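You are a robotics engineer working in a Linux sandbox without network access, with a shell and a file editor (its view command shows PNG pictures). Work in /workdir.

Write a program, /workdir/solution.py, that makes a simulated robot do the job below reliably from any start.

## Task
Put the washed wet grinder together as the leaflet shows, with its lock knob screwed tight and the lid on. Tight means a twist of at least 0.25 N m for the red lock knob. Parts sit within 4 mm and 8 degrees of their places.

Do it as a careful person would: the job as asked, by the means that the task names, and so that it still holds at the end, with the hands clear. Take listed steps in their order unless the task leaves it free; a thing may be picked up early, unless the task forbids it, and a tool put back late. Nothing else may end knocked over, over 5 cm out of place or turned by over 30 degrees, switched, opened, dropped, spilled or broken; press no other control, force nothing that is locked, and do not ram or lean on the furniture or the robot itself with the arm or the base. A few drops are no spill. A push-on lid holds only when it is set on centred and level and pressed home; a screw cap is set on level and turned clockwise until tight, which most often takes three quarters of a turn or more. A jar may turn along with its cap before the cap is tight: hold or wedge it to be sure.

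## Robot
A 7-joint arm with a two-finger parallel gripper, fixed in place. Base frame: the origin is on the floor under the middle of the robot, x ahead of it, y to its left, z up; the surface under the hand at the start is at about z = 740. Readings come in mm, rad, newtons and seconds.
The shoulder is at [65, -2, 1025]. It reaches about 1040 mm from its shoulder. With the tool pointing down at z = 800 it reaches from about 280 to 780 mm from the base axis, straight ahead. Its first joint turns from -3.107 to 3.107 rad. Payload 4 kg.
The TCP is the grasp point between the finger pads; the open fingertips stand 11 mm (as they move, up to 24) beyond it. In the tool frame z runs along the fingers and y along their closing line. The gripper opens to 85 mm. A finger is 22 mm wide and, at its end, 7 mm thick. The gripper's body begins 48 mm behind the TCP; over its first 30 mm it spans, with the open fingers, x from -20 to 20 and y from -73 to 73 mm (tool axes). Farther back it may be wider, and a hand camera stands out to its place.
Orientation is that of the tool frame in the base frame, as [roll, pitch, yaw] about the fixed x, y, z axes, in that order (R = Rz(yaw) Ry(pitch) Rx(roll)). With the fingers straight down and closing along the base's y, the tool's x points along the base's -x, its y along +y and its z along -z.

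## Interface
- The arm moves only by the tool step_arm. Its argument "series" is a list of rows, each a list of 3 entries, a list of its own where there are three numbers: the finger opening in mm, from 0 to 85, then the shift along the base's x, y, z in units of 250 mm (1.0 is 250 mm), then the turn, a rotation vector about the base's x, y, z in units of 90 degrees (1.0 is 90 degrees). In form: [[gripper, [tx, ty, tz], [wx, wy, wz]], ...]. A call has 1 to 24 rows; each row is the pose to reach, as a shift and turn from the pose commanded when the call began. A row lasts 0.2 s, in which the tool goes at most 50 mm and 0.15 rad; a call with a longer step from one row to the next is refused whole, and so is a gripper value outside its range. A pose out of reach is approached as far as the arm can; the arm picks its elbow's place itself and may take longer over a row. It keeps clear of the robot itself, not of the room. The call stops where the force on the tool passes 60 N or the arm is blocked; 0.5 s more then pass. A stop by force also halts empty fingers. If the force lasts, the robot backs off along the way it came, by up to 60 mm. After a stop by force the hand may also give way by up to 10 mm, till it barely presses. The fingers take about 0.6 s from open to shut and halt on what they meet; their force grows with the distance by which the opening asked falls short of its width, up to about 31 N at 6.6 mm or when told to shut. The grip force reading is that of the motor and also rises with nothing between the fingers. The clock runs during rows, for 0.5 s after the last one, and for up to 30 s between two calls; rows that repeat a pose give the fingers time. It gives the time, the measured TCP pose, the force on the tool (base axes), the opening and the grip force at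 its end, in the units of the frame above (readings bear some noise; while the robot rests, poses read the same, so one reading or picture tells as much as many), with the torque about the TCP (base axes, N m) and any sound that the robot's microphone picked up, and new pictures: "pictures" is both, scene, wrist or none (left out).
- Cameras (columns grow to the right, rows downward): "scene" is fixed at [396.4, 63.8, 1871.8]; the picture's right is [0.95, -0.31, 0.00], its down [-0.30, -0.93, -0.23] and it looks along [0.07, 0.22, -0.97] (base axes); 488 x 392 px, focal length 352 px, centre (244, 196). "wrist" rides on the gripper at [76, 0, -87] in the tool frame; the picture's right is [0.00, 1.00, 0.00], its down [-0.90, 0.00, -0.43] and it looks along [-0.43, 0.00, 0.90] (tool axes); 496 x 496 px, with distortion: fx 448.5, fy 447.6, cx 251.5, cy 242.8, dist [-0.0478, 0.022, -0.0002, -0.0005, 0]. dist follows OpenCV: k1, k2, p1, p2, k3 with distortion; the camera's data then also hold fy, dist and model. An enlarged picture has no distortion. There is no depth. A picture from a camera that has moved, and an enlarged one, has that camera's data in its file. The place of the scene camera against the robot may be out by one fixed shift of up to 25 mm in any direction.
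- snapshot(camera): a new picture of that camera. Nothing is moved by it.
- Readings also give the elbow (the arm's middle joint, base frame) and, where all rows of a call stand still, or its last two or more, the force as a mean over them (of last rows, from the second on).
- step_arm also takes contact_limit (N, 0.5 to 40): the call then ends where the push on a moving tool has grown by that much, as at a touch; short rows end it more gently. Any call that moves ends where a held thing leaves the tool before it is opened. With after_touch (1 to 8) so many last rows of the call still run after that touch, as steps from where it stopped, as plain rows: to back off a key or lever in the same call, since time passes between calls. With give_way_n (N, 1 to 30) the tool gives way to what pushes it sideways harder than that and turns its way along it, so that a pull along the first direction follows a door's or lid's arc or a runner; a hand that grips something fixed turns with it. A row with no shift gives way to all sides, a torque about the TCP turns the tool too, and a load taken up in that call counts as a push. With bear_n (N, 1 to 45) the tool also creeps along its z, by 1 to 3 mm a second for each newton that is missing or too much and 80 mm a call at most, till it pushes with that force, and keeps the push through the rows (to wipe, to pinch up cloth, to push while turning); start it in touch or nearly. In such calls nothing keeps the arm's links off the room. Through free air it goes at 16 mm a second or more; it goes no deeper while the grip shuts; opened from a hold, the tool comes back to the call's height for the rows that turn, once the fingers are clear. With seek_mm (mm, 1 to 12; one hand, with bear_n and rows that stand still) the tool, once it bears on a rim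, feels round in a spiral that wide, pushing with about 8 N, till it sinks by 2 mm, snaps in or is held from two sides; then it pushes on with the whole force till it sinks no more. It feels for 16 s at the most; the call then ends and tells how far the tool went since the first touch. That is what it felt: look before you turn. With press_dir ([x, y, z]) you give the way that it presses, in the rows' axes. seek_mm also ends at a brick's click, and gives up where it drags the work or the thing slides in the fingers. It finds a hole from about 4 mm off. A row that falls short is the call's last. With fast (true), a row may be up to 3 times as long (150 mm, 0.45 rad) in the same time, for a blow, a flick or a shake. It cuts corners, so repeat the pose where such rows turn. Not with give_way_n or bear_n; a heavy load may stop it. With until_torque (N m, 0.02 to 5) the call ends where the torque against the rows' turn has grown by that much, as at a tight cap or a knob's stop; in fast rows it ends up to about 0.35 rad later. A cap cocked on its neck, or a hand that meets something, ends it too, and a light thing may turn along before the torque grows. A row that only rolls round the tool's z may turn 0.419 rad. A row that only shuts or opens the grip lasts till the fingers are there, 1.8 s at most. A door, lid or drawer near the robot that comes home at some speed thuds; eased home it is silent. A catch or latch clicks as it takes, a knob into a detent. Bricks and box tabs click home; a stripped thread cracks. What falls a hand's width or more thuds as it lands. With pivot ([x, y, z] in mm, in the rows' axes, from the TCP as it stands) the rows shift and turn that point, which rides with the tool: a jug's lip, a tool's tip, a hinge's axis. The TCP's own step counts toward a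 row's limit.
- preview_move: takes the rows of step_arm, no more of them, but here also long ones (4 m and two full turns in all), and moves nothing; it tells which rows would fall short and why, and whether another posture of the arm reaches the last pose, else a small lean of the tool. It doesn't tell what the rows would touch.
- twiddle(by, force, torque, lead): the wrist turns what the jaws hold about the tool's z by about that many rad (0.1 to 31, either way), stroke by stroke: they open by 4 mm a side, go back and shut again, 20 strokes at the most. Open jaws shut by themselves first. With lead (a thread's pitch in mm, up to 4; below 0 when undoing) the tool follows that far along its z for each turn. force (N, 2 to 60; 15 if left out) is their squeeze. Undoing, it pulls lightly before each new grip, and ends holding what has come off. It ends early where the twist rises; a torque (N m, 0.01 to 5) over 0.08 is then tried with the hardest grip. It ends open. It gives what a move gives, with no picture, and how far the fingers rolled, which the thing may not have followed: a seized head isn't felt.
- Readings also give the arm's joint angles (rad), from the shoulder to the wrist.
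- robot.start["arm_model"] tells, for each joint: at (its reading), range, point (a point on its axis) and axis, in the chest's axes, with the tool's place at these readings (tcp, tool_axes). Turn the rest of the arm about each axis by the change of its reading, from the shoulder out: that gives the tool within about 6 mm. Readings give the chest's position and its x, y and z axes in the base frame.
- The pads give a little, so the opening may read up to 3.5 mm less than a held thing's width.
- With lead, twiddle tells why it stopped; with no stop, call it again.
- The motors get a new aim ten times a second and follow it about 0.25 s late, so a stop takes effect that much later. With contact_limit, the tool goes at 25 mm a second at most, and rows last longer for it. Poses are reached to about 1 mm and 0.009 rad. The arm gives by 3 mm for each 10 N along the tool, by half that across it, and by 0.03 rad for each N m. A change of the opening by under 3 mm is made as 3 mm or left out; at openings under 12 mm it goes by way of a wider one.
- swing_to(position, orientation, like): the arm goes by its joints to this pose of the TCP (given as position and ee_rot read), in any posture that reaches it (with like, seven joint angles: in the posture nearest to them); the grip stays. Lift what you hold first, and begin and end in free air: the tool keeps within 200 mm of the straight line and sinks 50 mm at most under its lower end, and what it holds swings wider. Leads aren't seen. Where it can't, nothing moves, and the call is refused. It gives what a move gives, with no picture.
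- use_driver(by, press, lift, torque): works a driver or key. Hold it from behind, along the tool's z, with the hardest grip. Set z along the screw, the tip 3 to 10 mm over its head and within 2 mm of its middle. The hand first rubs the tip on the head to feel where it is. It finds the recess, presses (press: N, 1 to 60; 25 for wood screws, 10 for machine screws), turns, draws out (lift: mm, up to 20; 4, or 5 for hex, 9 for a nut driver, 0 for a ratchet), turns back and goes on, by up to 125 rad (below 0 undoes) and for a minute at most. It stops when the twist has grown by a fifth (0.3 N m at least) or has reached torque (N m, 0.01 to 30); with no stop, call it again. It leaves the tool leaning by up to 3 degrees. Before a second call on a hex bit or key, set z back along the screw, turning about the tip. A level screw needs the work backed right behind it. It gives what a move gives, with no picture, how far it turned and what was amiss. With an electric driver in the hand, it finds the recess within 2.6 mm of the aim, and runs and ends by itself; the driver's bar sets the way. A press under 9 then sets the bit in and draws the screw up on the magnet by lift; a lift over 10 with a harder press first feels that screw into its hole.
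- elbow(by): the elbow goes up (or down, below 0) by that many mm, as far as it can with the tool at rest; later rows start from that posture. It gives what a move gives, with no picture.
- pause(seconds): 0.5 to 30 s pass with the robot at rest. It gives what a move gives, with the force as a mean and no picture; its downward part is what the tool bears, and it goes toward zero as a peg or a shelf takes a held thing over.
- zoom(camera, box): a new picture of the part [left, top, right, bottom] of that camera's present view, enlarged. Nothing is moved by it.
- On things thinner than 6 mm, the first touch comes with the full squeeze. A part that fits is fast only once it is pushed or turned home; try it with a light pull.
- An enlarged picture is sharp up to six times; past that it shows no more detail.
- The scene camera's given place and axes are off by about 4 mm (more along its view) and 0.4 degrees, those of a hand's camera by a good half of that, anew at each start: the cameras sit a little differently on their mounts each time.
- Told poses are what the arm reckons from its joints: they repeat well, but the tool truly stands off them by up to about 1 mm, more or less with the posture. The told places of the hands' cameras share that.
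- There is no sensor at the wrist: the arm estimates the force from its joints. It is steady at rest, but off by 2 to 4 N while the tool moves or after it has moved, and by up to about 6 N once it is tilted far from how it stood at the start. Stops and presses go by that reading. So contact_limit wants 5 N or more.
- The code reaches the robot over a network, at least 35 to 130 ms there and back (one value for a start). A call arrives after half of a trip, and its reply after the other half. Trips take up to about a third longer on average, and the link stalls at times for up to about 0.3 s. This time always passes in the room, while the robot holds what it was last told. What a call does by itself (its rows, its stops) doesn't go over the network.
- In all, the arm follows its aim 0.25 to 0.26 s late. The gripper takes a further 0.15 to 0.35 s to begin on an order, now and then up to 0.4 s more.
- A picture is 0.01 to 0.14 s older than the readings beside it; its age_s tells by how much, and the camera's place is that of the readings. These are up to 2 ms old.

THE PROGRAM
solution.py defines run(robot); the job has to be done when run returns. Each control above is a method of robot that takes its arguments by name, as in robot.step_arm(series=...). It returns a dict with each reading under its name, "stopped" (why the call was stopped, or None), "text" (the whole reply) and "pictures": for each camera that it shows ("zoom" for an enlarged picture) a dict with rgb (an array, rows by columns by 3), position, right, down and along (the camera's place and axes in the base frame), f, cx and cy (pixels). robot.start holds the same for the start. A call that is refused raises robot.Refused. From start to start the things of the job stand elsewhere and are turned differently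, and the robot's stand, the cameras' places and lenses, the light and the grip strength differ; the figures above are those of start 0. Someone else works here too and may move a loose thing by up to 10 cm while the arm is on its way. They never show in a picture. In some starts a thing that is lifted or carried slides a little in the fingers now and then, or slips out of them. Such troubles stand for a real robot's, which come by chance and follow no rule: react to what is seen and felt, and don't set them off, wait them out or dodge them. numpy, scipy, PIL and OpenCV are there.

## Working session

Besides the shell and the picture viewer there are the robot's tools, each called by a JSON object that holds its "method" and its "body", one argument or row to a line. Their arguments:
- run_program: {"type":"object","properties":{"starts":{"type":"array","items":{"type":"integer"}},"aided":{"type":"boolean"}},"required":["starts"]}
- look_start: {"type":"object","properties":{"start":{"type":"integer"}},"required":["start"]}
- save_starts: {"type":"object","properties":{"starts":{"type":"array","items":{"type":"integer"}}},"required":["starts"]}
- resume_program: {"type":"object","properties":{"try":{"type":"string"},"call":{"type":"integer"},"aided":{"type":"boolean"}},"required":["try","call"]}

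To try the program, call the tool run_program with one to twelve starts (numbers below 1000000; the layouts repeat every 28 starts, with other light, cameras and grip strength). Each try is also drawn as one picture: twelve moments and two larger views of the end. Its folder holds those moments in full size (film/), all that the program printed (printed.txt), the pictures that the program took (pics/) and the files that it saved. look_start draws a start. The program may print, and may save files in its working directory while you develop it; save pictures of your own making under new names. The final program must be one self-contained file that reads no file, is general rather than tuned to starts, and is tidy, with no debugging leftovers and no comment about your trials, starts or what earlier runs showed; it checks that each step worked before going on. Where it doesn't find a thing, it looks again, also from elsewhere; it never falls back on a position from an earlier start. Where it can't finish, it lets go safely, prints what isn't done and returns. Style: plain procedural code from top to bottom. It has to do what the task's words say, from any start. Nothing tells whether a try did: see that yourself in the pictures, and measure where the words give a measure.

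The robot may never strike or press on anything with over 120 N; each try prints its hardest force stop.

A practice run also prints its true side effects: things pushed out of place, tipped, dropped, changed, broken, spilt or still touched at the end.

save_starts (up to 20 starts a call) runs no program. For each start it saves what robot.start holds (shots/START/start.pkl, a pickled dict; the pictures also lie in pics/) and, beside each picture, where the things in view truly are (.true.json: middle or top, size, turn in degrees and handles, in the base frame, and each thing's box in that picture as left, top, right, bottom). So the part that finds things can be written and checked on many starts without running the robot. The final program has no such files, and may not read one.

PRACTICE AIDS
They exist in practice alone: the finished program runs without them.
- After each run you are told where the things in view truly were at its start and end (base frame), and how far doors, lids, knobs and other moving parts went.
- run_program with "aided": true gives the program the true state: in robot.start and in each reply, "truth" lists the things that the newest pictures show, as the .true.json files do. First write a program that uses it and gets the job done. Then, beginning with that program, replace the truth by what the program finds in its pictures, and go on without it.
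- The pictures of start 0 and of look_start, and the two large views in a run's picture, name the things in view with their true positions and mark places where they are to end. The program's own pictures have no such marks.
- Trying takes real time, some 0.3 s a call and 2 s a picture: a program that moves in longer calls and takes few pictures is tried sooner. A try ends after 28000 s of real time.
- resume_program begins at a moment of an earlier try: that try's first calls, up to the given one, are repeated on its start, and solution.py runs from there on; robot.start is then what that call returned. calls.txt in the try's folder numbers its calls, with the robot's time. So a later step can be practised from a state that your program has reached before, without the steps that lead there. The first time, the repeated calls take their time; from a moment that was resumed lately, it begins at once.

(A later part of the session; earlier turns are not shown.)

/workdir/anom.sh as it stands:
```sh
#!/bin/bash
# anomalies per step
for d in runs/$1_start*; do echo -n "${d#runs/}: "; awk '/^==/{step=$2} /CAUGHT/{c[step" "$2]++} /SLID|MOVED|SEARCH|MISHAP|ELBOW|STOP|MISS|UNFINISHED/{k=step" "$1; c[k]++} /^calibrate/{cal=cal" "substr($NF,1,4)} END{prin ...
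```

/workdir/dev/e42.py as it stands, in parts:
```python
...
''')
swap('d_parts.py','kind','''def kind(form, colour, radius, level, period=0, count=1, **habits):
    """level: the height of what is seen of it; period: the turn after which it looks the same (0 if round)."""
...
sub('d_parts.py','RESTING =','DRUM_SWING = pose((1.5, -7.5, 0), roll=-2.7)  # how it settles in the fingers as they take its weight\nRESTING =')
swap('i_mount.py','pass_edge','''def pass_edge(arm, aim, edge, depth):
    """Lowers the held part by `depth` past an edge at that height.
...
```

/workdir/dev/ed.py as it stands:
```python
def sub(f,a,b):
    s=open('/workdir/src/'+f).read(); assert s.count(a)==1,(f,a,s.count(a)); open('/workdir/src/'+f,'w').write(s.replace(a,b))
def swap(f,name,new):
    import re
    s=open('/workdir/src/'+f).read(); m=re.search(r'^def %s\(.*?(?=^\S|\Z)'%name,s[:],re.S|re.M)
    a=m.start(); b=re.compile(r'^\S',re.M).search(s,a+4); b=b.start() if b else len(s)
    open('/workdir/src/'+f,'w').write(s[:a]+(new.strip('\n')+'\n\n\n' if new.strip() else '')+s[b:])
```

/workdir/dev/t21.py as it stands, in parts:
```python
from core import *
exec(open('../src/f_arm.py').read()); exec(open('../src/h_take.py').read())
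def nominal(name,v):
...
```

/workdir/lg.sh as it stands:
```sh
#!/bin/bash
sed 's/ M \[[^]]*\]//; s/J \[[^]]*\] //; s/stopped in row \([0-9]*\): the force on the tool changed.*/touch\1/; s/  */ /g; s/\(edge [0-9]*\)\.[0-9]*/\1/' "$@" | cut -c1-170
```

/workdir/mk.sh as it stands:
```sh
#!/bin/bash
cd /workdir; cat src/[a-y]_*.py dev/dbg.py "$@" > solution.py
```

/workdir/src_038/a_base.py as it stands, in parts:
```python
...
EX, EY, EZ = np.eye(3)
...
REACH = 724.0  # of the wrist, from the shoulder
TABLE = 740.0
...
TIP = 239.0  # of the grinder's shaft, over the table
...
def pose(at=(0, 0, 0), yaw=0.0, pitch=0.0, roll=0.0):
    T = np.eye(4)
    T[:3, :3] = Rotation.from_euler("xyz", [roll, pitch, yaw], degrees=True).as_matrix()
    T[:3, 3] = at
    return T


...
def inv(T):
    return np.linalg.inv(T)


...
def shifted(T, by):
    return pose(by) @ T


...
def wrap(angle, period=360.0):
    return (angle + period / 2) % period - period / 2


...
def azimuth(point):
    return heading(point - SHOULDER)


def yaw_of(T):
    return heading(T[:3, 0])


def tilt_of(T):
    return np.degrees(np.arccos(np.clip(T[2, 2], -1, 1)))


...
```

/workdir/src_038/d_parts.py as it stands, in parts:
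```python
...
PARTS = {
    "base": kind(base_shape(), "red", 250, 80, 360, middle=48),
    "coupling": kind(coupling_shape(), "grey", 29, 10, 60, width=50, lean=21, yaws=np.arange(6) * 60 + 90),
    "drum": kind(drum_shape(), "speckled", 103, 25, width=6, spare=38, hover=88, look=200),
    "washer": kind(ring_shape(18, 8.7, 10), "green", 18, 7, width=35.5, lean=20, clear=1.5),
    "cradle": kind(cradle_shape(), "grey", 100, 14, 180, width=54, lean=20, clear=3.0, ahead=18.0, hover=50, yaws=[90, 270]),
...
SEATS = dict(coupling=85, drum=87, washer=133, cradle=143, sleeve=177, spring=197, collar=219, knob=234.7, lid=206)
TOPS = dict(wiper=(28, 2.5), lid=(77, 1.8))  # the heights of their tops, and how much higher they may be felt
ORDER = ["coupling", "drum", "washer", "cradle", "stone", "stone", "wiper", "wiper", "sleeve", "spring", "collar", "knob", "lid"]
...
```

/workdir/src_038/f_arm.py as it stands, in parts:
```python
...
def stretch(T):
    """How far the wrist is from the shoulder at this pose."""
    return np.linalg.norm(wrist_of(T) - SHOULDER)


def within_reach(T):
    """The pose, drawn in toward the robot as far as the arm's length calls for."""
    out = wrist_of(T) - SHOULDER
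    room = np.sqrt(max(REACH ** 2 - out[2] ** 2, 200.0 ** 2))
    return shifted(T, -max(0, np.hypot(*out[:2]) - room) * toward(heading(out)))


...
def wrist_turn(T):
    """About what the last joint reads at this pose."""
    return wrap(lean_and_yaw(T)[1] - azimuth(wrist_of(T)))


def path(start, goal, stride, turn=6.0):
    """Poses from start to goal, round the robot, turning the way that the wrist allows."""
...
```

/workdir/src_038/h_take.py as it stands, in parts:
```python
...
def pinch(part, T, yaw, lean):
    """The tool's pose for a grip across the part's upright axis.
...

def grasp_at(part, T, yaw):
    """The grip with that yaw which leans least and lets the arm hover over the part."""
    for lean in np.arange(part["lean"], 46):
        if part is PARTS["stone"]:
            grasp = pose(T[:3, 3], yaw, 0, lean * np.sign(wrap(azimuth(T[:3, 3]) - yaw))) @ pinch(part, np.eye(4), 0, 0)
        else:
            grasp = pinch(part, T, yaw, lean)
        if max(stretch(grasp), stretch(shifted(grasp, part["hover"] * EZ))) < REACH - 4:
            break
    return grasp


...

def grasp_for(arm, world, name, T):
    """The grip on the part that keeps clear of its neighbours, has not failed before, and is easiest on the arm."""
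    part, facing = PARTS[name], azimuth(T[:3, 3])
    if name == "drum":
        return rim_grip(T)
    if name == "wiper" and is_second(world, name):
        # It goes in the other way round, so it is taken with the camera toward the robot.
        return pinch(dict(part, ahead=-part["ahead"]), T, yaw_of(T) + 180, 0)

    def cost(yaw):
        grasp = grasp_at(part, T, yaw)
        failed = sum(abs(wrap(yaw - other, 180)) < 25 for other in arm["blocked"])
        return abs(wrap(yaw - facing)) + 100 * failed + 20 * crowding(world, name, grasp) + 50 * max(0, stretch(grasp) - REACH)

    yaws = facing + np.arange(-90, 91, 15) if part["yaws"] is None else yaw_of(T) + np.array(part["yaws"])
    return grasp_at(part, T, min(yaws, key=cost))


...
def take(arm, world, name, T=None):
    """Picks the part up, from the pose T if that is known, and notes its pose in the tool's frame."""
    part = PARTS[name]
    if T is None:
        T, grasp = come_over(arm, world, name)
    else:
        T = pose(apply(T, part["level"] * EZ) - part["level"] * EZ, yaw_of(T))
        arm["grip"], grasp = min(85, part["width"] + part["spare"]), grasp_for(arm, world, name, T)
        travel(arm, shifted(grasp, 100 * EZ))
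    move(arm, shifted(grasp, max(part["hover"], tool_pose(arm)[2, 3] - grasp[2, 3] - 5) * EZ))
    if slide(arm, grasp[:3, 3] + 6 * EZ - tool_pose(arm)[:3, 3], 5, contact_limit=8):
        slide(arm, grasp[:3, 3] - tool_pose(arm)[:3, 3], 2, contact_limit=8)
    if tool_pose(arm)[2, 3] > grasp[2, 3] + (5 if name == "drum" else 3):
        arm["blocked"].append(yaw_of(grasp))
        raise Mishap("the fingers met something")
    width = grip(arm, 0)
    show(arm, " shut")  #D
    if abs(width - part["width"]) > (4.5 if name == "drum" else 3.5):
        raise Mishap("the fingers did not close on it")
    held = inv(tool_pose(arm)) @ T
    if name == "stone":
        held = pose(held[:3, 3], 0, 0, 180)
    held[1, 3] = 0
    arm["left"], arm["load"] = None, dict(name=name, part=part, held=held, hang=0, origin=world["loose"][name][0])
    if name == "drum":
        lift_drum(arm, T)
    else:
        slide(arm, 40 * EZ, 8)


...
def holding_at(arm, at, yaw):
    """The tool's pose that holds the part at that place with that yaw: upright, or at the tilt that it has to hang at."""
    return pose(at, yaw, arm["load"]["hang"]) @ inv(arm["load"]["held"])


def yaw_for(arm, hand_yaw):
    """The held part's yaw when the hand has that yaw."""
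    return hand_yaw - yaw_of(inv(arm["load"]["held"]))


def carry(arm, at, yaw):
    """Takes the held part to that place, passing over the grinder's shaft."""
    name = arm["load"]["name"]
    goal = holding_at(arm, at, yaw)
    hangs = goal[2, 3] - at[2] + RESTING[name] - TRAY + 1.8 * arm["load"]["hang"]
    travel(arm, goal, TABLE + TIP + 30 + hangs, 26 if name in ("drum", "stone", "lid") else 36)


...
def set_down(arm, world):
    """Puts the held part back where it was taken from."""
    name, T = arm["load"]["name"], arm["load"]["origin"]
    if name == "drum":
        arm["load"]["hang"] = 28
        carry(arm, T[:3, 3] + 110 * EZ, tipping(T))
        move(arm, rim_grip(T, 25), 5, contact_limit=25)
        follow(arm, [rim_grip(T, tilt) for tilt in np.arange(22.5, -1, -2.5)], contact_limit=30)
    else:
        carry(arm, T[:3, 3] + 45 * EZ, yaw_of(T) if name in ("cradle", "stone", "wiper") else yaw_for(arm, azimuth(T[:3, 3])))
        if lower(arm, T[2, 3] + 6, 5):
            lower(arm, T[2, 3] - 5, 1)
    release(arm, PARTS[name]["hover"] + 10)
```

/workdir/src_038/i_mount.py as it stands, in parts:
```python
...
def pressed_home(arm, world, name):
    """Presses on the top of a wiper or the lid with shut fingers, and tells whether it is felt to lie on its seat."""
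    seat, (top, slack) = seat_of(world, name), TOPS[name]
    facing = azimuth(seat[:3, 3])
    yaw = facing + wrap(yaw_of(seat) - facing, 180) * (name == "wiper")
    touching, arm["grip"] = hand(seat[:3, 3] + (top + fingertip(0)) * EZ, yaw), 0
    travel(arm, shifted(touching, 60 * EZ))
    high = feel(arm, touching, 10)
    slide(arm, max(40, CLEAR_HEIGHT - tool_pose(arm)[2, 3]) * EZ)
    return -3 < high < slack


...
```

{"method": "run_program", "body": {
  "starts": [120,122,127,128,129,130,131,132,133,134],
  "aided": true
}}

```text
start 120: the program ran to its end; ended at 956 s after 473 calls; force stops 0; side effects: none; picture: runs/038_start120/film.png
truly, at the start (base frame, mm): grinder base middle [381.0, 329.0, 859.0], turned -39.0 degrees; black drive coupling middle [495.0, 49.0, 751.0], turned -45.0 degrees; grinder drum middle [78.0, 580.0, 806.0], turned -43.0 degrees; green washer middle [544.0, 0.0, 749.0], turned -45.0 degrees; roller cradle middle [760.0, 216.0, 761.0], turned -45.0 degrees; black sleeve middle [552.0, 113.0, 754.0], turned -45.0 degrees; coil spring middle [598.0, 67.0, 755.0], turned -45.0 degrees; brass collar middle [725.0, -18.0, 748.0], turned -45.0 degrees; clear drum lid middle [244.0, 759.0, 783.0], turned -43.0 degrees; roller stone middle [637.0, 170.0, 784.0], turned -45.0 degrees; orange wiper middle [605.0, -31.0, 777.0], turned -45.0 degrees; roller stone middle [722.0, 85.0, 784.0], turned -45.0 degrees; orange wiper middle [655.0, -81.0, 777.0], turned -45.0 degrees; red lock knob middle [801.0, 62.0, 756.0], turned -45.0 degrees
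truly, at the end (base frame, mm): grinder base middle [381.0, 329.0, 859.0], turned -39.0 degrees; grinder drum middle [343.0, 360.0, 889.0], turned -104.0 degrees; green washer middle [343.0, 359.0, 878.0], turned 6.0 degrees; roller cradle middle [343.0, 359.0, 900.0], turned -36.0 degrees; black sleeve middle [344.0, 359.0, 927.0], turned -97.0 degrees; clear drum lid middle [343.0, 358.0, 985.0], turned -68.0 degrees; roller stone middle [387.0, 328.0, 894.0], turned -37.0 degrees; orange wiper middle [299.0, 299.0, 891.0], turned 144.0 degrees; roller stone middle [299.0, 391.0, 894.0], turned 143.0 degrees; orange wiper middle [387.0, 420.0, 891.0], turned -36.0 degrees; red lock knob middle [343.0, 360.0, 980.0], turned 37.0 degrees
The grinder is put together, with its knob tight and its lid on.

start 122: the program ran to its end; ended at 976 s after 488 calls; force stops 0; side effects: none; picture: runs/038_start122/film.png
truly, at the start (base frame, mm): grinder base middle [396.0, 456.0, 859.0], turned -58.0 degrees; black drive coupling middle [503.0, 133.0, 751.0], turned -46.0 degrees; grinder drum middle [51.0, 638.0, 806.0], turned -44.0 degrees; green washer middle [551.0, 82.0, 749.0], turned -46.0 degrees; roller cradle middle [771.0, 293.0, 761.0], turned -46.0 degrees; black sleeve middle [561.0, 195.0, 754.0], turned -46.0 degrees; coil spring middle [606.0, 148.0, 755.0], turned -46.0 degrees; brass collar middle [731.0, 60.0, 748.0], turned -46.0 degrees; clear drum lid middle [221.0, 813.0, 783.0], turned -44.0 degrees; roller stone middle [647.0, 250.0, 784.0], turned -46.0 degrees; orange wiper middle [611.0, 49.0, 777.0], turned -46.0 degrees; roller stone middle [730.0, 163.0, 784.0], turned -46.0 degrees; orange wiper middle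 [660.0, -1.0, 777.0], turned -46.0 degrees; red lock knob middle [809.0, 138.0, 756.0], turned -46.0 degrees
truly, at the end (base frame, mm): grinder base middle [396.0, 456.0, 859.0], turned -58.0 degrees; grinder drum middle [370.0, 498.0, 889.0], turned -58.0 degrees; green washer middle [370.0, 497.0, 878.0], turned -24.0 degrees; roller cradle middle [369.0, 497.0, 900.0], turned -57.0 degrees; black sleeve middle [369.0, 496.0, 927.0], turned -125.0 degrees; clear drum lid middle [369.0, 497.0, 985.0], turned -65.0 degrees; roller stone middle [399.0, 451.0, 894.0], turned -57.0 degrees; orange wiper middle [307.0, 455.0, 891.0], turned 123.0 degrees; roller stone middle [339.0, 542.0, 894.0], turned 123.0 degrees; orange wiper middle [432.0, 538.0, 891.0], turned -57.0 degrees; red lock knob middle [370.0, 497.0, 980.0], turned 17.0 degrees
The wiper, attempt 1: it is not in its place.
The wiper, attempt 1: it is not in its place.
The grinder is put together, with its knob tight and its lid on.

start 127: the program ran to its end; ended at 974 s after 477 calls; force stops 0; side effects: none; picture: runs/038_start127/film.png
truly, at the start (base frame, mm): grinder base middle [442.0, 453.0, 859.0], turned -52.0 degrees; black drive coupling middle [543.0, 175.0, 751.0], turned -47.0 degrees; grinder drum middle [113.0, 667.0, 806.0], turned -45.0 degrees; green washer middle [590.0, 123.0, 749.0], turned -47.0 degrees; roller cradle middle [814.0, 331.0, 761.0], turned -47.0 degrees; black sleeve middle [602.0, 236.0, 754.0], turned -47.0 degrees; coil spring middle [646.0, 189.0, 755.0], turned -47.0 degrees; brass collar middle [770.0, 99.0, 748.0], turned -47.0 degrees; clear drum lid middle [286.0, 839.0, 783.0], turned -45.0 degrees; roller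 stone middle [689.0, 290.0, 784.0], turned -47.0 degrees; orange wiper middle [650.0, 90.0, 777.0], turned -47.0 degrees; roller stone middle [770.0, 202.0, 784.0], turned -47.0 degrees; orange wiper middle [697.0, 39.0, 777.0], turned -47.0 degrees; red lock knob middle [849.0, 175.0, 756.0], turned -47.0 degrees
truly, at the end (base frame, mm): grinder base middle [442.0, 453.0, 859.0], turned -52.0 degrees; grinder drum middle [412.0, 492.0, 889.0], turned -58.0 degrees; roller cradle middle [412.0, 492.0, 900.0], turned -50.0 degrees; black sleeve middle [412.0, 492.0, 927.0], turned -124.0 degrees; clear drum lid middle [413.0, 491.0, 985.0], turned -66.0 degrees; roller stone middle [447.0, 451.0, 894.0], turned -50.0 degrees; orange wiper middle [355.0, 444.0, 891.0], turned 130.0 degrees; roller stone middle [378.0, 535.0, 894.0], turned 130.0 degrees; orange wiper middle [470.0, 540.0, 891.0], turned -50.0 degrees; red lock knob middle [412.0, 491.0, 980.0], turned 27.0 degrees
The wiper, attempt 1: it is not in its place.
The grinder is put together, with its knob tight and its lid on.

start 128: the program ran to its end; ended at 1106 s after 572 calls; force stops 0; side effects: none; picture: runs/038_start128/film.png
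truly, at the start (base frame, mm): grinder base middle [347.0, 485.0, 859.0], turned -49.0 degrees; black drive coupling middle [456.0, 159.0, 751.0], turned -45.0 degrees; grinder drum middle [41.0, 676.0, 806.0], turned -48.0 degrees; green washer middle [505.0, 109.0, 749.0], turned -45.0 degrees; roller cradle middle [722.0, 324.0, 761.0], turned -45.0 degrees; black sleeve middle [513.0, 222.0, 754.0], turned -45.0 degrees; coil spring middle [558.0, 176.0, 755.0], turned -45.0 degrees; brass collar middle [685.0, 91.0, 748.0], turned -45.0 degrees; clear drum lid middle [223.0, 839.0, 783.0], turned -48.0 degrees; roller stone middle [598.0, 279.0, 784.0], turned -45.0 degrees; orange wiper middle [566.0, 78.0, 777.0], turned -45.0 degrees; roller stone middle [683.0, 194.0, 784.0], turned -45.0 degrees; orange wiper middle [615.0, 28.0, 777.0], turned -45.0 degrees; red lock knob middle [762.0, 170.0, 756.0], turned -45.0 degrees
truly, at the end (base frame, mm): grinder base middle [347.0, 485.0, 859.0], turned -49.0 degrees; grinder drum middle [315.0, 522.0, 889.0], turned -54.0 degrees; green washer middle [315.0, 522.0, 878.0], turned -18.0 degrees; roller cradle middle [315.0, 522.0, 900.0], turned -46.0 degrees; black sleeve middle [315.0, 521.0, 927.0], turned -120.0 degrees; clear drum lid middle [315.0, 521.0, 985.0], turned -62.0 degrees; roller stone middle [277.0, 561.0, 894.0], turned 134.0 degrees; orange wiper middle [369.0, 574.0, 891.0], turned -46.0 degrees; roller stone middle [353.0, 484.0, 894.0], turned -47.0 degrees; orange wiper middle [262.0, 469.0, 891.0], turned 134.0 degrees; red lock knob middle [315.0, 521.0, 980.0], turned 32.0 degrees
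The wiper, attempt 1: it is not in its place.
The wiper, attempt 1: it is not in its place.
The wiper, attempt 2: it is not in its place.
The grinder is put together, with its knob tight and its lid on.

start 129: the program ran to its end; ended at 1151 s after 602 calls; force stops 0; side effects: none; picture: runs/038_start129/film.png
truly, at the start (base frame, mm): grinder base middle [491.0, -76.0, 859.0], turned -99.0 degrees; black drive coupling middle [385.0, -365.0, 751.0], turned -90.0 degrees; grinder drum middle [476.0, 299.0, 806.0], turned -91.0 degrees; green washer middle [385.0, -435.0, 749.0], turned -90.0 degrees; roller cradle middle [690.0, -435.0, 761.0], turned -90.0 degrees; black sleeve middle [470.0, -360.0, 754.0], turned -90.0 degrees; coil spring middle [470.0, -425.0, 755.0], turned -90.0 degrees; brass collar middle [500.0, -575.0, 748.0], turned -90.0 degrees; clear drum lid middle [719.0, 294.0, 783.0], turned -91.0 degrees; roller stone middle [571.0, -380.0, 784.0], turned -90.0 degrees; orange wiper middle [406.0, -500.0, 777.0], turned -90.0 degrees; roller stone middle [571.0, -500.0, 784.0], turned -90.0 degrees; orange wiper middle [406.0, -570.0, 777.0], turned -90.0 degrees; red lock knob middle [610.0, -573.0, 756.0], turned -90.0 degrees
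truly, at the end (base frame, mm): grinder base middle [491.0, -76.0, 859.0], turned -99.0 degrees; grinder drum middle [499.0, -29.0, 889.0], turned -161.0 degrees; green washer middle [499.0, -29.0, 878.0], turned -47.0 degrees; roller cradle middle [498.0, -29.0, 900.0], turned -99.0 degrees; black sleeve middle [499.0, -28.0, 927.0], turned -147.0 degrees; coil spring middle [499.0, -30.0, 948.0], turned -54.0 degrees; brass collar middle [499.0, -29.0, 963.0], turned -45.0 degrees; clear drum lid middle [497.0, -29.0, 985.0], turned -121.0 degrees; roller stone middle [506.0, 24.0, 894.0], turned 81.0 degrees; orange wiper middle [424.0, -18.0, 891.0], turned 81.0 degrees; roller stone middle [489.0, -82.0, 894.0], turned -99.0 degrees; orange wiper middle [572.0, -40.0, 891.0], turned -99.0 degrees; red lock knob middle [498.0, -29.0, 980.0], turned -31.0 degrees
The wiper, attempt 1: it is not in its place.
The wiper, attempt 1: it is not in its place.
The wiper, attempt 2: it is not in its place.
The wiper, attempt 3: it is not in its place.
The grinder is put together, with its knob tight and its lid on.

start 130: the program ran to its end; ended at 946 s after 485 calls; force stops 0; side effects: none; picture: runs/038_start130/film.png
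truly, at the start (base frame, mm): grinder base middle [405.0, 485.0, 859.0], turned -27.0 degrees; black drive coupling middle [501.0, 189.0, 751.0], turned -43.0 degrees; grinder drum middle [55.0, 709.0, 806.0], turned -48.0 degrees; green washer middle [552.0, 140.0, 749.0], turned -43.0 degrees; roller cradle middle [762.0, 362.0, 761.0], turned -43.0 degrees; black sleeve middle [556.0, 254.0, 754.0], turned -43.0 degrees; coil spring middle [603.0, 209.0, 755.0], turned -43.0 degrees; brass collar middle [733.0, 128.0, 748.0], turned -43.0 degrees; clear drum lid middle [235.0, 873.0, 783.0], turned -48.0 degrees; roller stone middle [640.0, 313.0, 784.0], turned -43.0 degrees; orange wiper middle [614.0, 111.0, 777.0], turned -43.0 degrees; roller stone middle [727.0, 231.0, 784.0], turned -43.0 degrees; orange wiper middle [665.0, 63.0, 777.0], turned -43.0 degrees; red lock knob middle [807.0, 209.0, 756.0], turned -43.0 degrees; blue tray middle [687.0, 240.0, 762.0], turned -43.0 degrees
truly, at the end (base frame, mm): grinder base middle [405.0, 485.0, 859.0], turned -27.0 degrees; grinder drum middle [362.0, 508.0, 889.0], turned -92.0 degrees; green washer middle [362.0, 507.0, 878.0], turned 3.0 degrees; roller cradle middle [362.0, 507.0, 900.0], turned -25.0 degrees; black sleeve middle [363.0, 508.0, 927.0], turned -99.0 degrees; clear drum lid middle [363.0, 507.0, 985.0], turned -67.0 degrees; roller stone middle [314.0, 529.0, 894.0], turned 155.0 degrees; orange wiper middle [331.0, 439.0, 891.0], turned 155.0 degrees; roller stone middle [412.0, 484.0, 894.0], turned -26.0 degrees; orange wiper middle [394.0, 575.0, 891.0], turned -25.0 degrees; red lock knob middle [362.0, 507.0, 980.0], turned 50.0 degrees
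The cradle, attempt 1: it slipped out of the fingers.
The grinder is put together, with its knob tight and its lid on.

start 131: the program ran to its end; ended at 949 s after 471 calls; force stops 0; side effects: none; picture: runs/038_start131/film.png
truly, at the start (base frame, mm): grinder base middle [392.0, 453.0, 859.0], turned -43.0 degrees; black drive coupling middle [503.0, 126.0, 751.0], turned -45.0 degrees; grinder drum middle [88.0, 663.0, 806.0], turned -42.0 degrees; green washer middle [553.0, 77.0, 749.0], turned -45.0 degrees; roller cradle middle [767.0, 294.0, 761.0], turned -45.0 degrees; black sleeve middle [559.0, 190.0, 754.0], turned -45.0 degrees; coil spring middle [606.0, 144.0, 755.0], turned -45.0 degrees; brass collar middle [734.0, 60.0, 748.0], turned -45.0 degrees; clear drum lid middle [252.0, 844.0, 783.0], turned -42.0 degrees; roller stone middle [644.0, 248.0, 784.0], turned -45.0 degrees; orange wiper middle [614.0, 46.0, 777.0], turned -45.0 degrees; roller stone middle [730.0, 163.0, 784.0], turned -45.0 degrees; orange wiper middle [664.0, -3.0, 777.0], turned -45.0 degrees; red lock knob middle [809.0, 140.0, 756.0], turned -45.0 degrees; blue tray middle [690.0, 173.0, 762.0], turned -45.0 degrees
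truly, at the end (base frame, mm): grinder base middle [392.0, 453.0, 859.0], turned -43.0 degrees; grinder drum middle [358.0, 486.0, 889.0], turned -47.0 degrees; green washer middle [358.0, 486.0, 878.0], turned -3.0 degrees; roller cradle middle [357.0, 486.0, 899.0], turned -44.0 degrees; black sleeve middle [358.0, 485.0, 926.0], turned -113.0 degrees; clear drum lid middle [358.0, 487.0, 985.0], turned -77.0 degrees; roller stone middle [318.0, 522.0, 894.0], turned 135.0 degrees; orange wiper middle [305.0, 432.0, 891.0], turned 136.0 degrees; roller stone middle [397.0, 449.0, 894.0], turned -44.0 degrees; orange wiper middle [409.0, 540.0, 891.0], turned -44.0 degrees; red lock knob middle [357.0, 486.0, 980.0], turned -83.0 degrees
The grinder is put together, with its knob tight and its lid on.

start 132: the program ran to its end; ended at 978 s after 477 calls; force stops 0; side effects: none; picture: runs/038_start132/film.png
truly, at the start (base frame, mm): grinder base middle [533.0, 63.0, 859.0], turned -77.0 degrees; black drive coupling middle [448.0, -221.0, 751.0], turned -89.0 degrees; grinder drum middle [477.0, 446.0, 806.0], turned -91.0 degrees; green washer middle [449.0, -291.0, 749.0], turned -89.0 degrees; roller cradle middle [754.0, -284.0, 761.0], turned -89.0 degrees; black sleeve middle [532.0, -214.0, 754.0], turned -89.0 degrees; coil spring middle [534.0, -279.0, 755.0], turned -89.0 degrees; brass collar middle [567.0, -428.0, 748.0], turned -89.0 degrees; clear drum lid middle [721.0, 444.0, 783.0], turned -91.0 degrees; roller stone middle [633.0, -231.0, 784.0], turned -89.0 degrees; orange wiper middle [472.0, -355.0, 777.0], turned -89.0 degrees; roller stone middle [636.0, -351.0, 784.0], turned -89.0 degrees; orange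 wiper middle [473.0, -425.0, 777.0], turned -89.0 degrees; red lock knob middle [677.0, -424.0, 756.0], turned -89.0 degrees; blue tray middle [615.0, -317.0, 762.0], turned -89.0 degrees
truly, at the end (base frame, mm): grinder base middle [533.0, 63.0, 859.0], turned -77.0 degrees; grinder drum middle [523.0, 110.0, 889.0], turned -138.0 degrees; green washer middle [522.0, 109.0, 878.0], turned -40.0 degrees; roller cradle middle [522.0, 109.0, 900.0], turned -74.0 degrees; black sleeve middle [523.0, 110.0, 927.0], turned -142.0 degrees; clear drum lid middle [522.0, 110.0, 985.0], turned -112.0 degrees; roller stone middle [537.0, 58.0, 894.0], turned -75.0 degrees; orange wiper middle [450.0, 89.0, 891.0], turned 106.0 degrees; roller stone middle [507.0, 161.0, 894.0], turned 105.0 degrees; orange wiper middle [594.0, 130.0, 891.0], turned -74.0 degrees; red lock knob middle [522.0, 109.0, 980.0], turned -7.0 degrees
The grinder is put together, with its knob tight and its lid on.

start 133: the program ran to its end; ended at 954 s after 474 calls; force stops 0; side effects: none; picture: runs/038_start133/film.png
truly, at the start (base frame, mm): grinder base middle [449.0, -271.0, 859.0], turned -126.0 degrees; black drive coupling middle [170.0, -402.0, 751.0], turned -135.0 degrees; grinder drum middle [695.0, 35.0, 806.0], turned -136.0 degrees; green washer middle [121.0, -451.0, 749.0], turned -135.0 degrees; roller cradle middle [337.0, -666.0, 761.0], turned -135.0 degrees; black sleeve middle [234.0, -458.0, 754.0], turned -135.0 degrees; coil spring middle [188.0, -504.0, 755.0], turned -135.0 degrees; brass collar middle [104.0, -632.0, 748.0], turned -135.0 degrees; clear drum lid middle [864.0, -142.0, 783.0], turned -136.0 degrees; roller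 stone middle [292.0, -543.0, 784.0], turned -135.0 degrees; orange wiper middle [90.0, -512.0, 777.0], turned -135.0 degrees; roller stone middle [207.0, -628.0, 784.0], turned -135.0 degrees; orange wiper middle [41.0, -562.0, 777.0], turned -135.0 degrees; red lock knob middle [183.0, -708.0, 756.0], turned -135.0 degrees
truly, at the end (base frame, mm): grinder base middle [449.0, -271.0, 859.0], turned -126.0 degrees; grinder drum middle [477.0, -232.0, 889.0], turned 169.0 degrees; green washer middle [477.0, -232.0, 878.0], turned -89.0 degrees; roller cradle middle [477.0, -231.0, 900.0], turned -123.0 degrees; black sleeve middle [477.0, -233.0, 927.0], turned 168.0 degrees; clear drum lid middle [476.0, -234.0, 985.0], turned -155.0 degrees; roller stone middle [447.0, -277.0, 894.0], turned -124.0 degrees; orange wiper middle [414.0, -191.0, 891.0], turned 57.0 degrees; roller stone middle [506.0, -185.0, 894.0], turned 57.0 degrees; orange wiper middle [540.0, -272.0, 891.0], turned -123.0 degrees; red lock knob middle [477.0, -232.0, 980.0], turned -54.0 degrees
The grinder is put together, with its knob tight and its lid on.

start 134: the program ran to its end; ended at 1009 s after 513 calls; force stops 0; side effects: none; picture: runs/038_start134/film.png
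truly, at the start (base frame, mm): grinder base middle [372.0, 416.0, 859.0], turned -68.0 degrees; black drive coupling middle [458.0, 97.0, 751.0], turned -47.0 degrees; grinder drum middle [44.0, 611.0, 806.0], turned -42.0 degrees; green washer middle [505.0, 46.0, 749.0], turned -47.0 degrees; roller cradle middle [729.0, 253.0, 761.0], turned -47.0 degrees; black sleeve middle [517.0, 158.0, 754.0], turned -47.0 degrees; coil spring middle [561.0, 111.0, 755.0], turned -47.0 degrees; brass collar middle [685.0, 21.0, 748.0], turned -47.0 degrees; clear drum lid middle [208.0, 791.0, 783.0], turned -42.0 degrees; roller stone middle [604.0, 212.0, 784.0], turned -47.0 degrees; orange wiper middle [565.0, 12.0, 777.0], turned -47.0 degrees; roller stone middle [685.0, 124.0, 784.0], turned -47.0 degrees; orange wiper middle [612.0, -39.0, 777.0], turned -47.0 degrees; red lock knob middle [764.0, 97.0, 756.0], turned -47.0 degrees
truly, at the end (base frame, mm): grinder base middle [372.0, 416.0, 859.0], turned -68.0 degrees; grinder drum middle [354.0, 461.0, 889.0], turned -72.0 degrees; green washer middle [354.0, 461.0, 878.0], turned -32.0 degrees; roller cradle middle [353.0, 460.0, 900.0], turned -65.0 degrees; black sleeve middle [354.0, 462.0, 927.0], turned -134.0 degrees; clear drum lid middle [353.0, 460.0, 985.0], turned -64.0 degrees; roller stone middle [331.0, 509.0, 894.0], turned 114.0 degrees; orange wiper middle [421.0, 492.0, 891.0], turned -65.0 degrees; roller stone middle [376.0, 411.0, 894.0], turned -67.0 degrees; orange wiper middle [285.0, 429.0, 891.0], turned 115.0 degrees; red lock knob middle [354.0, 461.0, 980.0], turned 3.0 degrees; grinder leaflet middle [644.0, 648.0, 873.0], turned -49.0 degrees
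The wiper, attempt 1: it is not in its place.
The grinder is put together, with its knob tight and its lid on.
```

```bash
cd /workdir; ./anom.sh 038; for d in runs/038_start*; do awk '/^==/{s=$2} /FEEL/{printf "%s %s(%s ", substr(s,1,3), $2, $5} END{print ""}' $d/log.txt; done; awk '/^== cradle/{p=1} /^== stone/{p=0} p' runs/038_start130/log.txt | ./lg.sh | cut -c1-130 | head -14
```

```text
038_start120: cal 0.93; wiper 922 x2;
038_start122: cal 0.94; wiper MISHAP x2;
038_start127: cal 0.91; wiper 923 x1; wiper MISHAP x1;
038_start128: cal 0.96; washer 882 x4; coupling MOVED x1; wiper MISHAP x3;
038_start129: cal 0.97; wiper SLID x2; cradle SLID x1; wiper 922 x11; wiper MISHAP x4;
038_start130: cal 0.90; cradle MISHAP x1; wiper 923 x1; cradle STOP x1; cradle SEARCH x1;
038_start131: cal 0.93;
038_start132: cal 0.95; wiper 922 x3;
038_start133: cal 0.94; wiper MOVED x1;
038_start134: cal 0.83; cradle 916 x1; wiper 922 x1; knob 979 x2; wiper MISHAP x1;
dru -0.2(1.9] wip -2.3(10.5] wip -1.4(3.0] lid 0.5(2.7] 
dru 0.2(2.1] wip -3.1(7.5] wip -2.9(7.4] wip -3.2(8.6] wip -3.0(2.8] lid 1.1(0.9] 
dru 0.8(1.5] wip -3.2(8.7] wip -2.9(9.1] wip -2.2(2.8] lid 1.1(0.9] 
dru 0.7(3.9] wip -3.0(9.2] wip -2.8(7.9] wip -3.8(9.4] wip -3.8(8.9] wip -3.2(7.9] wip -3.3(9.3] wip -2.9(10.1] lid 1.6(1.4] 
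dru -0.2(2.5] wip -3.1(10.2] wip -2.7(2.0] wip -3.9(10.2] wip -3.4(2.9] wip 11.8(5.5] wip 11.9(4.1] wip -3.1(10.7] wip -2.4(2.6] lid 1.0(3.5] 
dru 1.1(1.2] wip -2.6(9.2] wip -2.7(9.2] lid 1.6(1.5] 
dru 0.1(0.9] wip -2.1(2.2] wip -1.7(1.1] lid 1.1(-0.3] 
dru -0.0(1.5] wip -2.3(1.2] wip -2.7(1.7] lid -0.6(1.3] 
dru -0.1(0.3] wip -2.7(8.8] wip -2.1(2.8] lid 0.8(2.1] 
dru 0.7(3.0] wip -2.2(3.1] wip -3.7(8.6] wip -3.5(7.9] wip -2.3(2.9] lid 0.8(1.3] 
== cradle 206.5
 cand cradle [762.5 361.9 745.8] 137 1.63 -0.03
 fit 27 [762.3 362.2 745.8] yaw 136.7 tilt 0.2 share 0.81 moved [ 0.4 -0.1 1.6 0. 0.2 0.1]
 shut t221 [745.9, 344.5, 772.0] F [0.1, 0.0, -0.5] g 54.1 22.4 j3/7 [-32. 11.] 
STOP t223 [745.6, 344.5, 809.3] F [-0.7, -0.6, -0.4] g 42.9 1.7 j3/7 [-32. 12.] stopped in row 5: the held thing left the tool; th
MISHAP it slipped out of the fingers t223 [745.6, 344.5, 809.3] F [-0.7, -0.6, -0.4] g 42.9 1.7 j3/7 [-32. 12.] stopped in row 5: 
TRUE cradle ([762.0, 361.0, 761.0], -43.0, 0)
SEARCH cradle [762.1 362.2 783.2]
 cand cradle [763.2 360.1 744.7] 137 1.70 -0.02
 cand cradle [762.8 360.6 746.2] 137 1.77 -0.01
 fit 31 [762.5 361. 746. ] yaw 136.8 tilt 0.2 share 0.82 moved [ 0.5 -0.1 1.3 -0. 0.2 0.1]
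 shut t246 [746.8, 343.5, 772.6] F [0.6, 0.4, 0.6] g 54.1 22.8 j3/7 [-31. 11.] 
 shaft 32 [363. 508.4 979.4] share 0.55
 held 34 0.77 0.77 [-0.8 1.3 0.6 -0.3 0.1 0.2]
```

```bash
cd /workdir; for f in $(grep -l "left the tool" runs/*/log.txt); do awk -v f=${f:5:12} '/^==/{s=$2} /^ shut/{z=$5} /left the tool/ && !d[s]++{print f, s, "shut z",z, $2,$3,$4,$5}' $f; done | tail -20; sed -n '1,/^def settle/p' src/e_find.py
```

```text
017_start9/l  shut z  t142 [52.9, 632.2, 828.1]
021_start105 drum shut z 796.3] t111 [685.8, 32.1, 837.0]
021_start107 drum shut z 796.3] t107 [69.6, 649.1, 836.6]
021_start109 drum shut z 797.4] t114 [439.0, 381.3, 835.7]
021_start110 drum shut z 797.2] t174 [281.6, 515.1, 965.9]
022_start107  shut z  t179 [72.5, 651.5, 815.3]
026_start105 drum shut z 823.3] t124 [461.5, -228.6, 1091.0]
026_start109 drum shut z 823.7] t129 [490.9, 117.4, 1089.2]
026_start111 drum shut z 825.3] t127 [343.0, 347.1, 1088.1]
026_start113 knob shut z 777.0] t628 [584.3, 242.9, 1042.8]
034_start128 lid shut z 1032.7] t914 [191.8, 681.5, 928.0]
038_start130 cradle shut z 772.0] t223 [745.6, 344.5, 809.3]
# ---------------------------------------------------------------- finding parts by colour and outline

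def hues(view):
    return view["log"][..., ::2] - view["log"][..., 1:2]


def colour_cast(views):
    """How the camera tints its pictures, judged by the blue trays."""
    hue = np.vstack([hues(view)[::4, ::4].reshape(-1, 2) for view in views])
    blue = hue[hue[:, 1] - hue[:, 0] > 0.35]
    return np.clip(1.2 * (np.median(blue, 0) - TRAY_HUE), -0.25, 0.25) if len(blue) > 1000 else np.zeros(2)


def colour_map(view, colour):
    """How well each pixel agrees with the colour, from 0 to 1."""
    if "colours" not in view:
        hue, green = hues(view) - view["cast"], view["log"][..., 1]
        odds = np.exp(-np.stack([((hue - h) ** 2).sum(2) for h in HUES.values()]) / (2 * 0.14 ** 2)) + 1e-30
        maps = dict(zip(HUES, (odds / odds.sum(0)).astype(np.float32)))
        grain = cv2.GaussianBlur(np.abs(green - cv2.GaussianBlur(green, (0, 0), 3)), (0, 0), 1)
        maps["speckled"] = (maps["grey"] + maps["sheen"]) * np.clip(cv2.medianBlur(grain, 5) / 0.05 - 0.4, 0, 1)
        maps["orange"] = maps["orange"] + maps["sheen"]
        view["colours"] = maps
    return view["colours"][colour]


def square(centre, cells, cell):
    """A level grid of points round the centre."""
    x, y = np.meshgrid(*[np.arange(-cells, cells + 1) * cell] * 2)
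    return centre + np.stack([x, y, 0 * x], -1)


def unhidden(view):
    """The pixels that the hand doesn't cover."""
    if "free" not in view:
        h, w = view["rgb"].shape[:2]
        pixels = np.stack(np.meshgrid(np.linspace(0, w - 1, 100), np.linspace(0, h - 1, 100)), -1).reshape(-1, 2)
        far = apply(view["camera"], 300 * np.c_[(pixels - view["centre"]) / view["focal"], np.ones(len(pixels))])
        covered = hidden(far, view["camera"][:3, 3], view["hiders"]).reshape(100, 100).astype(np.float32)
        view["free"] = 1 - cv2.resize(cv2.dilate(covered, np.ones((3, 3))), (w, h))
    return view["free"]


def from_above(view, colour, points):
    """The colour's map at a grid of points, and where the view shows them."""
    pixels = project(view, points)
    shown = (sample(unhidden(view), pixels) * in_picture(view, pixels, 0)).astype(np.float32)
    return sample(colour_map(view, colour), pixels) * shown, shown


def silhouette(part, yaw, eye, cells, cell):
    """The part's patch on its level as seen from the eye, which is given from the patch's middle, and a rim round it."""
    points = square(np.zeros(3), cells, cell).reshape(-1, 3)
    own = pose(part["level"] * EZ, -yaw)
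    patch = hidden(apply(own, points + (points - eye) * 90 / eye[2]), apply(own, eye), part["form"]["solids"])
    patch = patch.reshape(2 * cells + 1, -1).astype(np.float32)
    return patch, cv2.dilate(patch, cv2.getStructuringElement(cv2.MORPH_ELLIPSE, (7, 7))) - patch


def matches(part, views, centre, span, count, near=None):
    """The best places within the span of the centre, each as (score, pose).

    The score is the colour's share in the part's patch less its share in the rim. Near a known pose
    the patch is drawn as each camera sees it, otherwise as from straight above.
    """
    slanted = near is not None
    cell = np.clip(part["radius"] / 22, 1.2, 6) if slanted else np.clip(part["radius"] / 18, 1.6, 10)
    cells = int((part["radius"] + 22 * slanted) / cell) + 4
    middle = centre + part["level"] * EZ
    grid = square(middle, cells + int(span / cell), cell)
    maps = [(view["camera"][:3, 3] - middle, from_above(view, part["colour"], grid)) for view in views]
    maps = [(eye if slanted else 1e4 * EZ, seen) for eye, seen in maps if seen[1].mean() > 0.1]
    if not maps:
        return []
    yaws = np.arange(0, part["period"], 6.0) if part["period"] else [0.0]
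    if slanted and part["radius"] > 90 and part["period"]:
        yaws = yaw_of(near) + np.add.outer(np.arange(0, part["period"], 180), np.arange(-9, 10, 3.0)).ravel()
    scores = []
    for yaw in yaws:
        sums = 0
        for eye, seen in maps:
            sums = sums + np.array([[cv2.matchTemplate(m, k / k.sum(), cv2.TM_CCORR) for m in seen]
                                    for k in silhouette(part, yaw, eye, cells, cell)])
        scores.append((sums[0, 0] / (sums[0, 1] + 0.1)) - (sums[1, 0] + 0.05) / (sums[1, 1] + 0.05))
    best, turn = np.max(scores, 0), np.argmax(scores, 0)
    places, found = grid[cells:-cells, cells:-cells] - part["level"] * EZ, []
    for _ in range(count):
        k = np.unravel_index(best.argmax(), best.shape)
        found.append((float(best[k]), pose(places[k], yaws[turn[k]])))
        best[np.linalg.norm(places - places[k], axis=2) < max(25, part["radius"])] = -1
    return found


def share_round(views, colour, T, radius):
    """The colour's share of the ground round a place."""
    grid = square(T[:3, 3] * [1, 1, 0] + TRAY * EZ, 12, radius / 12)
    seen = np.sum([from_above(view, colour, grid) for view in views], axis=(0, 2, 3))
    return seen[0] / (seen[1] + 1)


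def colour_share(part, T, views):
    """The share of the part's colour in the patch that it covers at this pose."""
    cell, middle = part["radius"] / 20, T[:3, 3] + part["level"] * EZ
    sums = np.zeros(2)
    for view in views:
        patch = silhouette(part, yaw_of(T), view["camera"][:3, 3] - middle, 24, cell)[0]
        sums += (np.array(from_above(view, part["colour"], square(middle, 24, cell))) * patch).sum((1, 2))
    return sums[0] / (sums[1] + 1)


def candidates(name, views, near=None):
    """Where the views may show the part, as (score, pose), the likeliest first."""
    part, found = PARTS[name], []
    height, rough = (RESTING[name], []) if near is None else (near[2, 3], [(1.0, near)])
    for view in views:
        eye, along = view["camera"][:3, 3], view["camera"][:3, 2]
        distance = (height - eye[2]) / along[2]
        rough += matches(part, [view], eye + distance * along, 0.65 * distance, 8)
    for score, T in sorted(rough, key=lambda c: -c[0]):
        if score > 0.1 and len(found) < 4 + 3 * part["count"] and all(apart(T, other) > max(20, part["radius"]) for _, other in found):
            found += matches(part, views, T[:3, 3], 8 + part["radius"] / 2, 1, T)
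    rated = []
    for score, T in found:
        broad = name in ("drum", "lid")
        on_tray = min(1, share_round(views, "blue", T, 135 if broad else part["radius"] + 25) / (0.12 if broad else 0.35))
        if name == "lid":
            score -= share_round(views, "blue", T, 55)
        T, share = best_of(settle(part, T @ pose(yaw=turn), views) for turn in ((0, 20, 40) if part["period"] == 60 else (0,)))
        if name == "base":
            T, share = best_of([(T, share), settle(part, turned_about(name, T), views)])
        if name == "wiper":
            T, share = settle(part, blade_side(views, T), views)
        rated.append((score + share + 0.3 * on_tray, T))
    return sorted(rated, key=lambda c: -c[0])


def middle_of(name, T):
    return T @ pose(PARTS[name]["middle"] * EX)


def turned_about(name, T):
    """The base and a wiper look much the same from above in this pose."""
    return T @ pose(2 * PARTS[name]["middle"] * EX, 180)


def blade_side(views, T):
    """The wiper's pose or its reverse, whichever is redder where the blade should hang."""
    blade = np.array([[(x, 0, z) for x in range(25, 38, 2) for z in range(-33, -12, 2)]])

    def redness(way, view):
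        hue = sample(hues(view), project(view, apply(way, blade)))
        return np.mean(hue[..., 0] - hue[..., 1])

    shown = [view for view in views if in_picture(view, project(view, T[:3, 3]), 25)]
    return max((T, turned_about("wiper", T)), key=lambda way: sum(redness(way, view) for view in shown))


def settle(part, T, views):
```

```bash
cd /workdir/dev && cat > e43.py <<'EOF'
from ed import *
sub('d_parts.py','TOPS = dict(wiper=(28, 2.5), lid=(77, 1.8))  # the heights of their tops, and how much higher they may be felt','TOPS = dict(wiper=(25.5, 2.5), lid=(78, 1.4))  # the heights of their tops under a press, and how much higher they may be felt')
sub('i_mount.py','return -3 < high < slack','return -4 < high < slack')
swap('h_take.py','grasp_at','''def grasp_at(part, T, yaw, least=0):
    """The grip with that yaw which leans least and lets the arm hover over the part."""
    for lean in np.arange(max(least, part["lean"]), 46):
        if part is PARTS["stone"]:
            grasp = pose(T[:3, 3], yaw, 0, lean * np.sign(wrap(azimuth(T[:3, 3]) - yaw))) @ pinch(part, np.eye(4), 0, 0)
        else:
            grasp = pinch(part, T, yaw, lean)
        if max(stretch(grasp), stretch(shifted(grasp, part["hover"] * EZ))) < REACH - 4:
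            break
    return grasp
''')
sub('h_take.py','def grasp_for(arm, world, name, T):','def grasp_for(arm, world, name, T, lean=0):')
sub('h_take.py','        grasp = grasp_at(part, T, yaw)\n','        grasp = grasp_at(part, T, yaw, lean)\n')
sub('h_take.py','min(yaws, key=cost))','min(yaws, key=cost), lean)')
sub('h_take.py','''        arm["grip"], grasp = min(85, part["width"] + part["spare"]), grasp_for(arm, world, name, T)
''','''        # The hand leans as it did at the tray, so that it can take the part back there.
        lean = round(180 - tilt_of(grasp_for(arm, world, name, world["loose"][name][0])))
        arm["grip"], grasp = min(85, part["width"] + part["spare"]), grasp_for(arm, world, name, T, lean)
''')
sub('h_take.py','''        carry(arm, T[:3, 3] + 45 * EZ, yaw_of(T) if name in ("cradle", "stone", "wiper") else yaw_for(arm, azimuth(T[:3, 3])))
''','''        def cost(yaw):
            goal = holding_at(arm, T[:3, 3] + 30 * EZ, yaw)
            return abs(wrist_turn(goal)) + 50 * max(0, stretch(goal) - REACH)

        carry(arm, T[:3, 3] + 30 * EZ, min(yaw_of(T) + np.arange(0, 360, PARTS[name]["period"] or 10), key=cost))
''')
EOF
python3 e43.py; cd ..; grep -A8 "left the tool" runs/026_start113/log.txt | ./lg.sh | cut -c1-120 | tail -7; cat > dev/t35.py <<'EOF'
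from t21 import *
exec(open('../src/i_mount.py').read())
# how close does the carried lid come to the drum on its way up from / down to its tray?
for base,lid in (((315,522),(223,839)),((362,508),(235,873)),((477,-232),(864,-142)),((523,110),(721,444)),((354,461),(208,791)),((412,492),(286,839))):
    T=pose((*lid,744)); g=grasp_at(PARTS['lid'],T,azimuth(T[:3,3])); H=inv(g)@T
    s=shifted(g,40*EZ); top=within_reach(shifted(g,(TABLE+TIP+30-744)*EZ))
    P=[(within_reach(p)@H)[:3,3] for p in path(s,top,5)]
    print(round(180-tilt_of(g)),P[-1].round(), min(np.hypot(*(p[:2]-base)) for p in P if p[2]<960).round())
EOF
cd dev; python3 t35.py
```

```text
SEARCH knob [ 586.6 243.9 1010. ]
MISS [ -1.5 -47.4 -1. 3.5 -0.2 -4.5] 0
MISHAP the arm was held up on its way t654 [-80.7, 440.1, 1138.4] F [-0.8, 0.6, -2.0] g 85.2 0.0 j3/7 [28. -3.] 
TRUE knob ([618.0, 214.0, 762.0], -30.0, 46)
SEARCH knob [ 586.6 243.9 1010. ]
MISS [-193.3 435.9 -50.8 -24.3 -5.8 43.8] 3
MISHAP the arm was held up on its way t660 [156.2, 482.9, 1147.3] F [-0.1, 0.1, 0.0] g 85.2 0.0 j3/7 [60. 9.] 
27 [ 209.  768. 1009.] 281.0
33 [ 222.  805. 1009.] 342.0
20 [ 787. -128. 1009.] 342.0
17 [ 656.  400. 1009.] 335.0
18 [ 193.  711. 1009.] 311.0
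29 [ 267.  768. 1009.] 324.0
```

```bash
cd /workdir && ./mk.sh && python3 -c "import ast;ast.parse(open('solution.py').read())"
```

```text
(no output)
```

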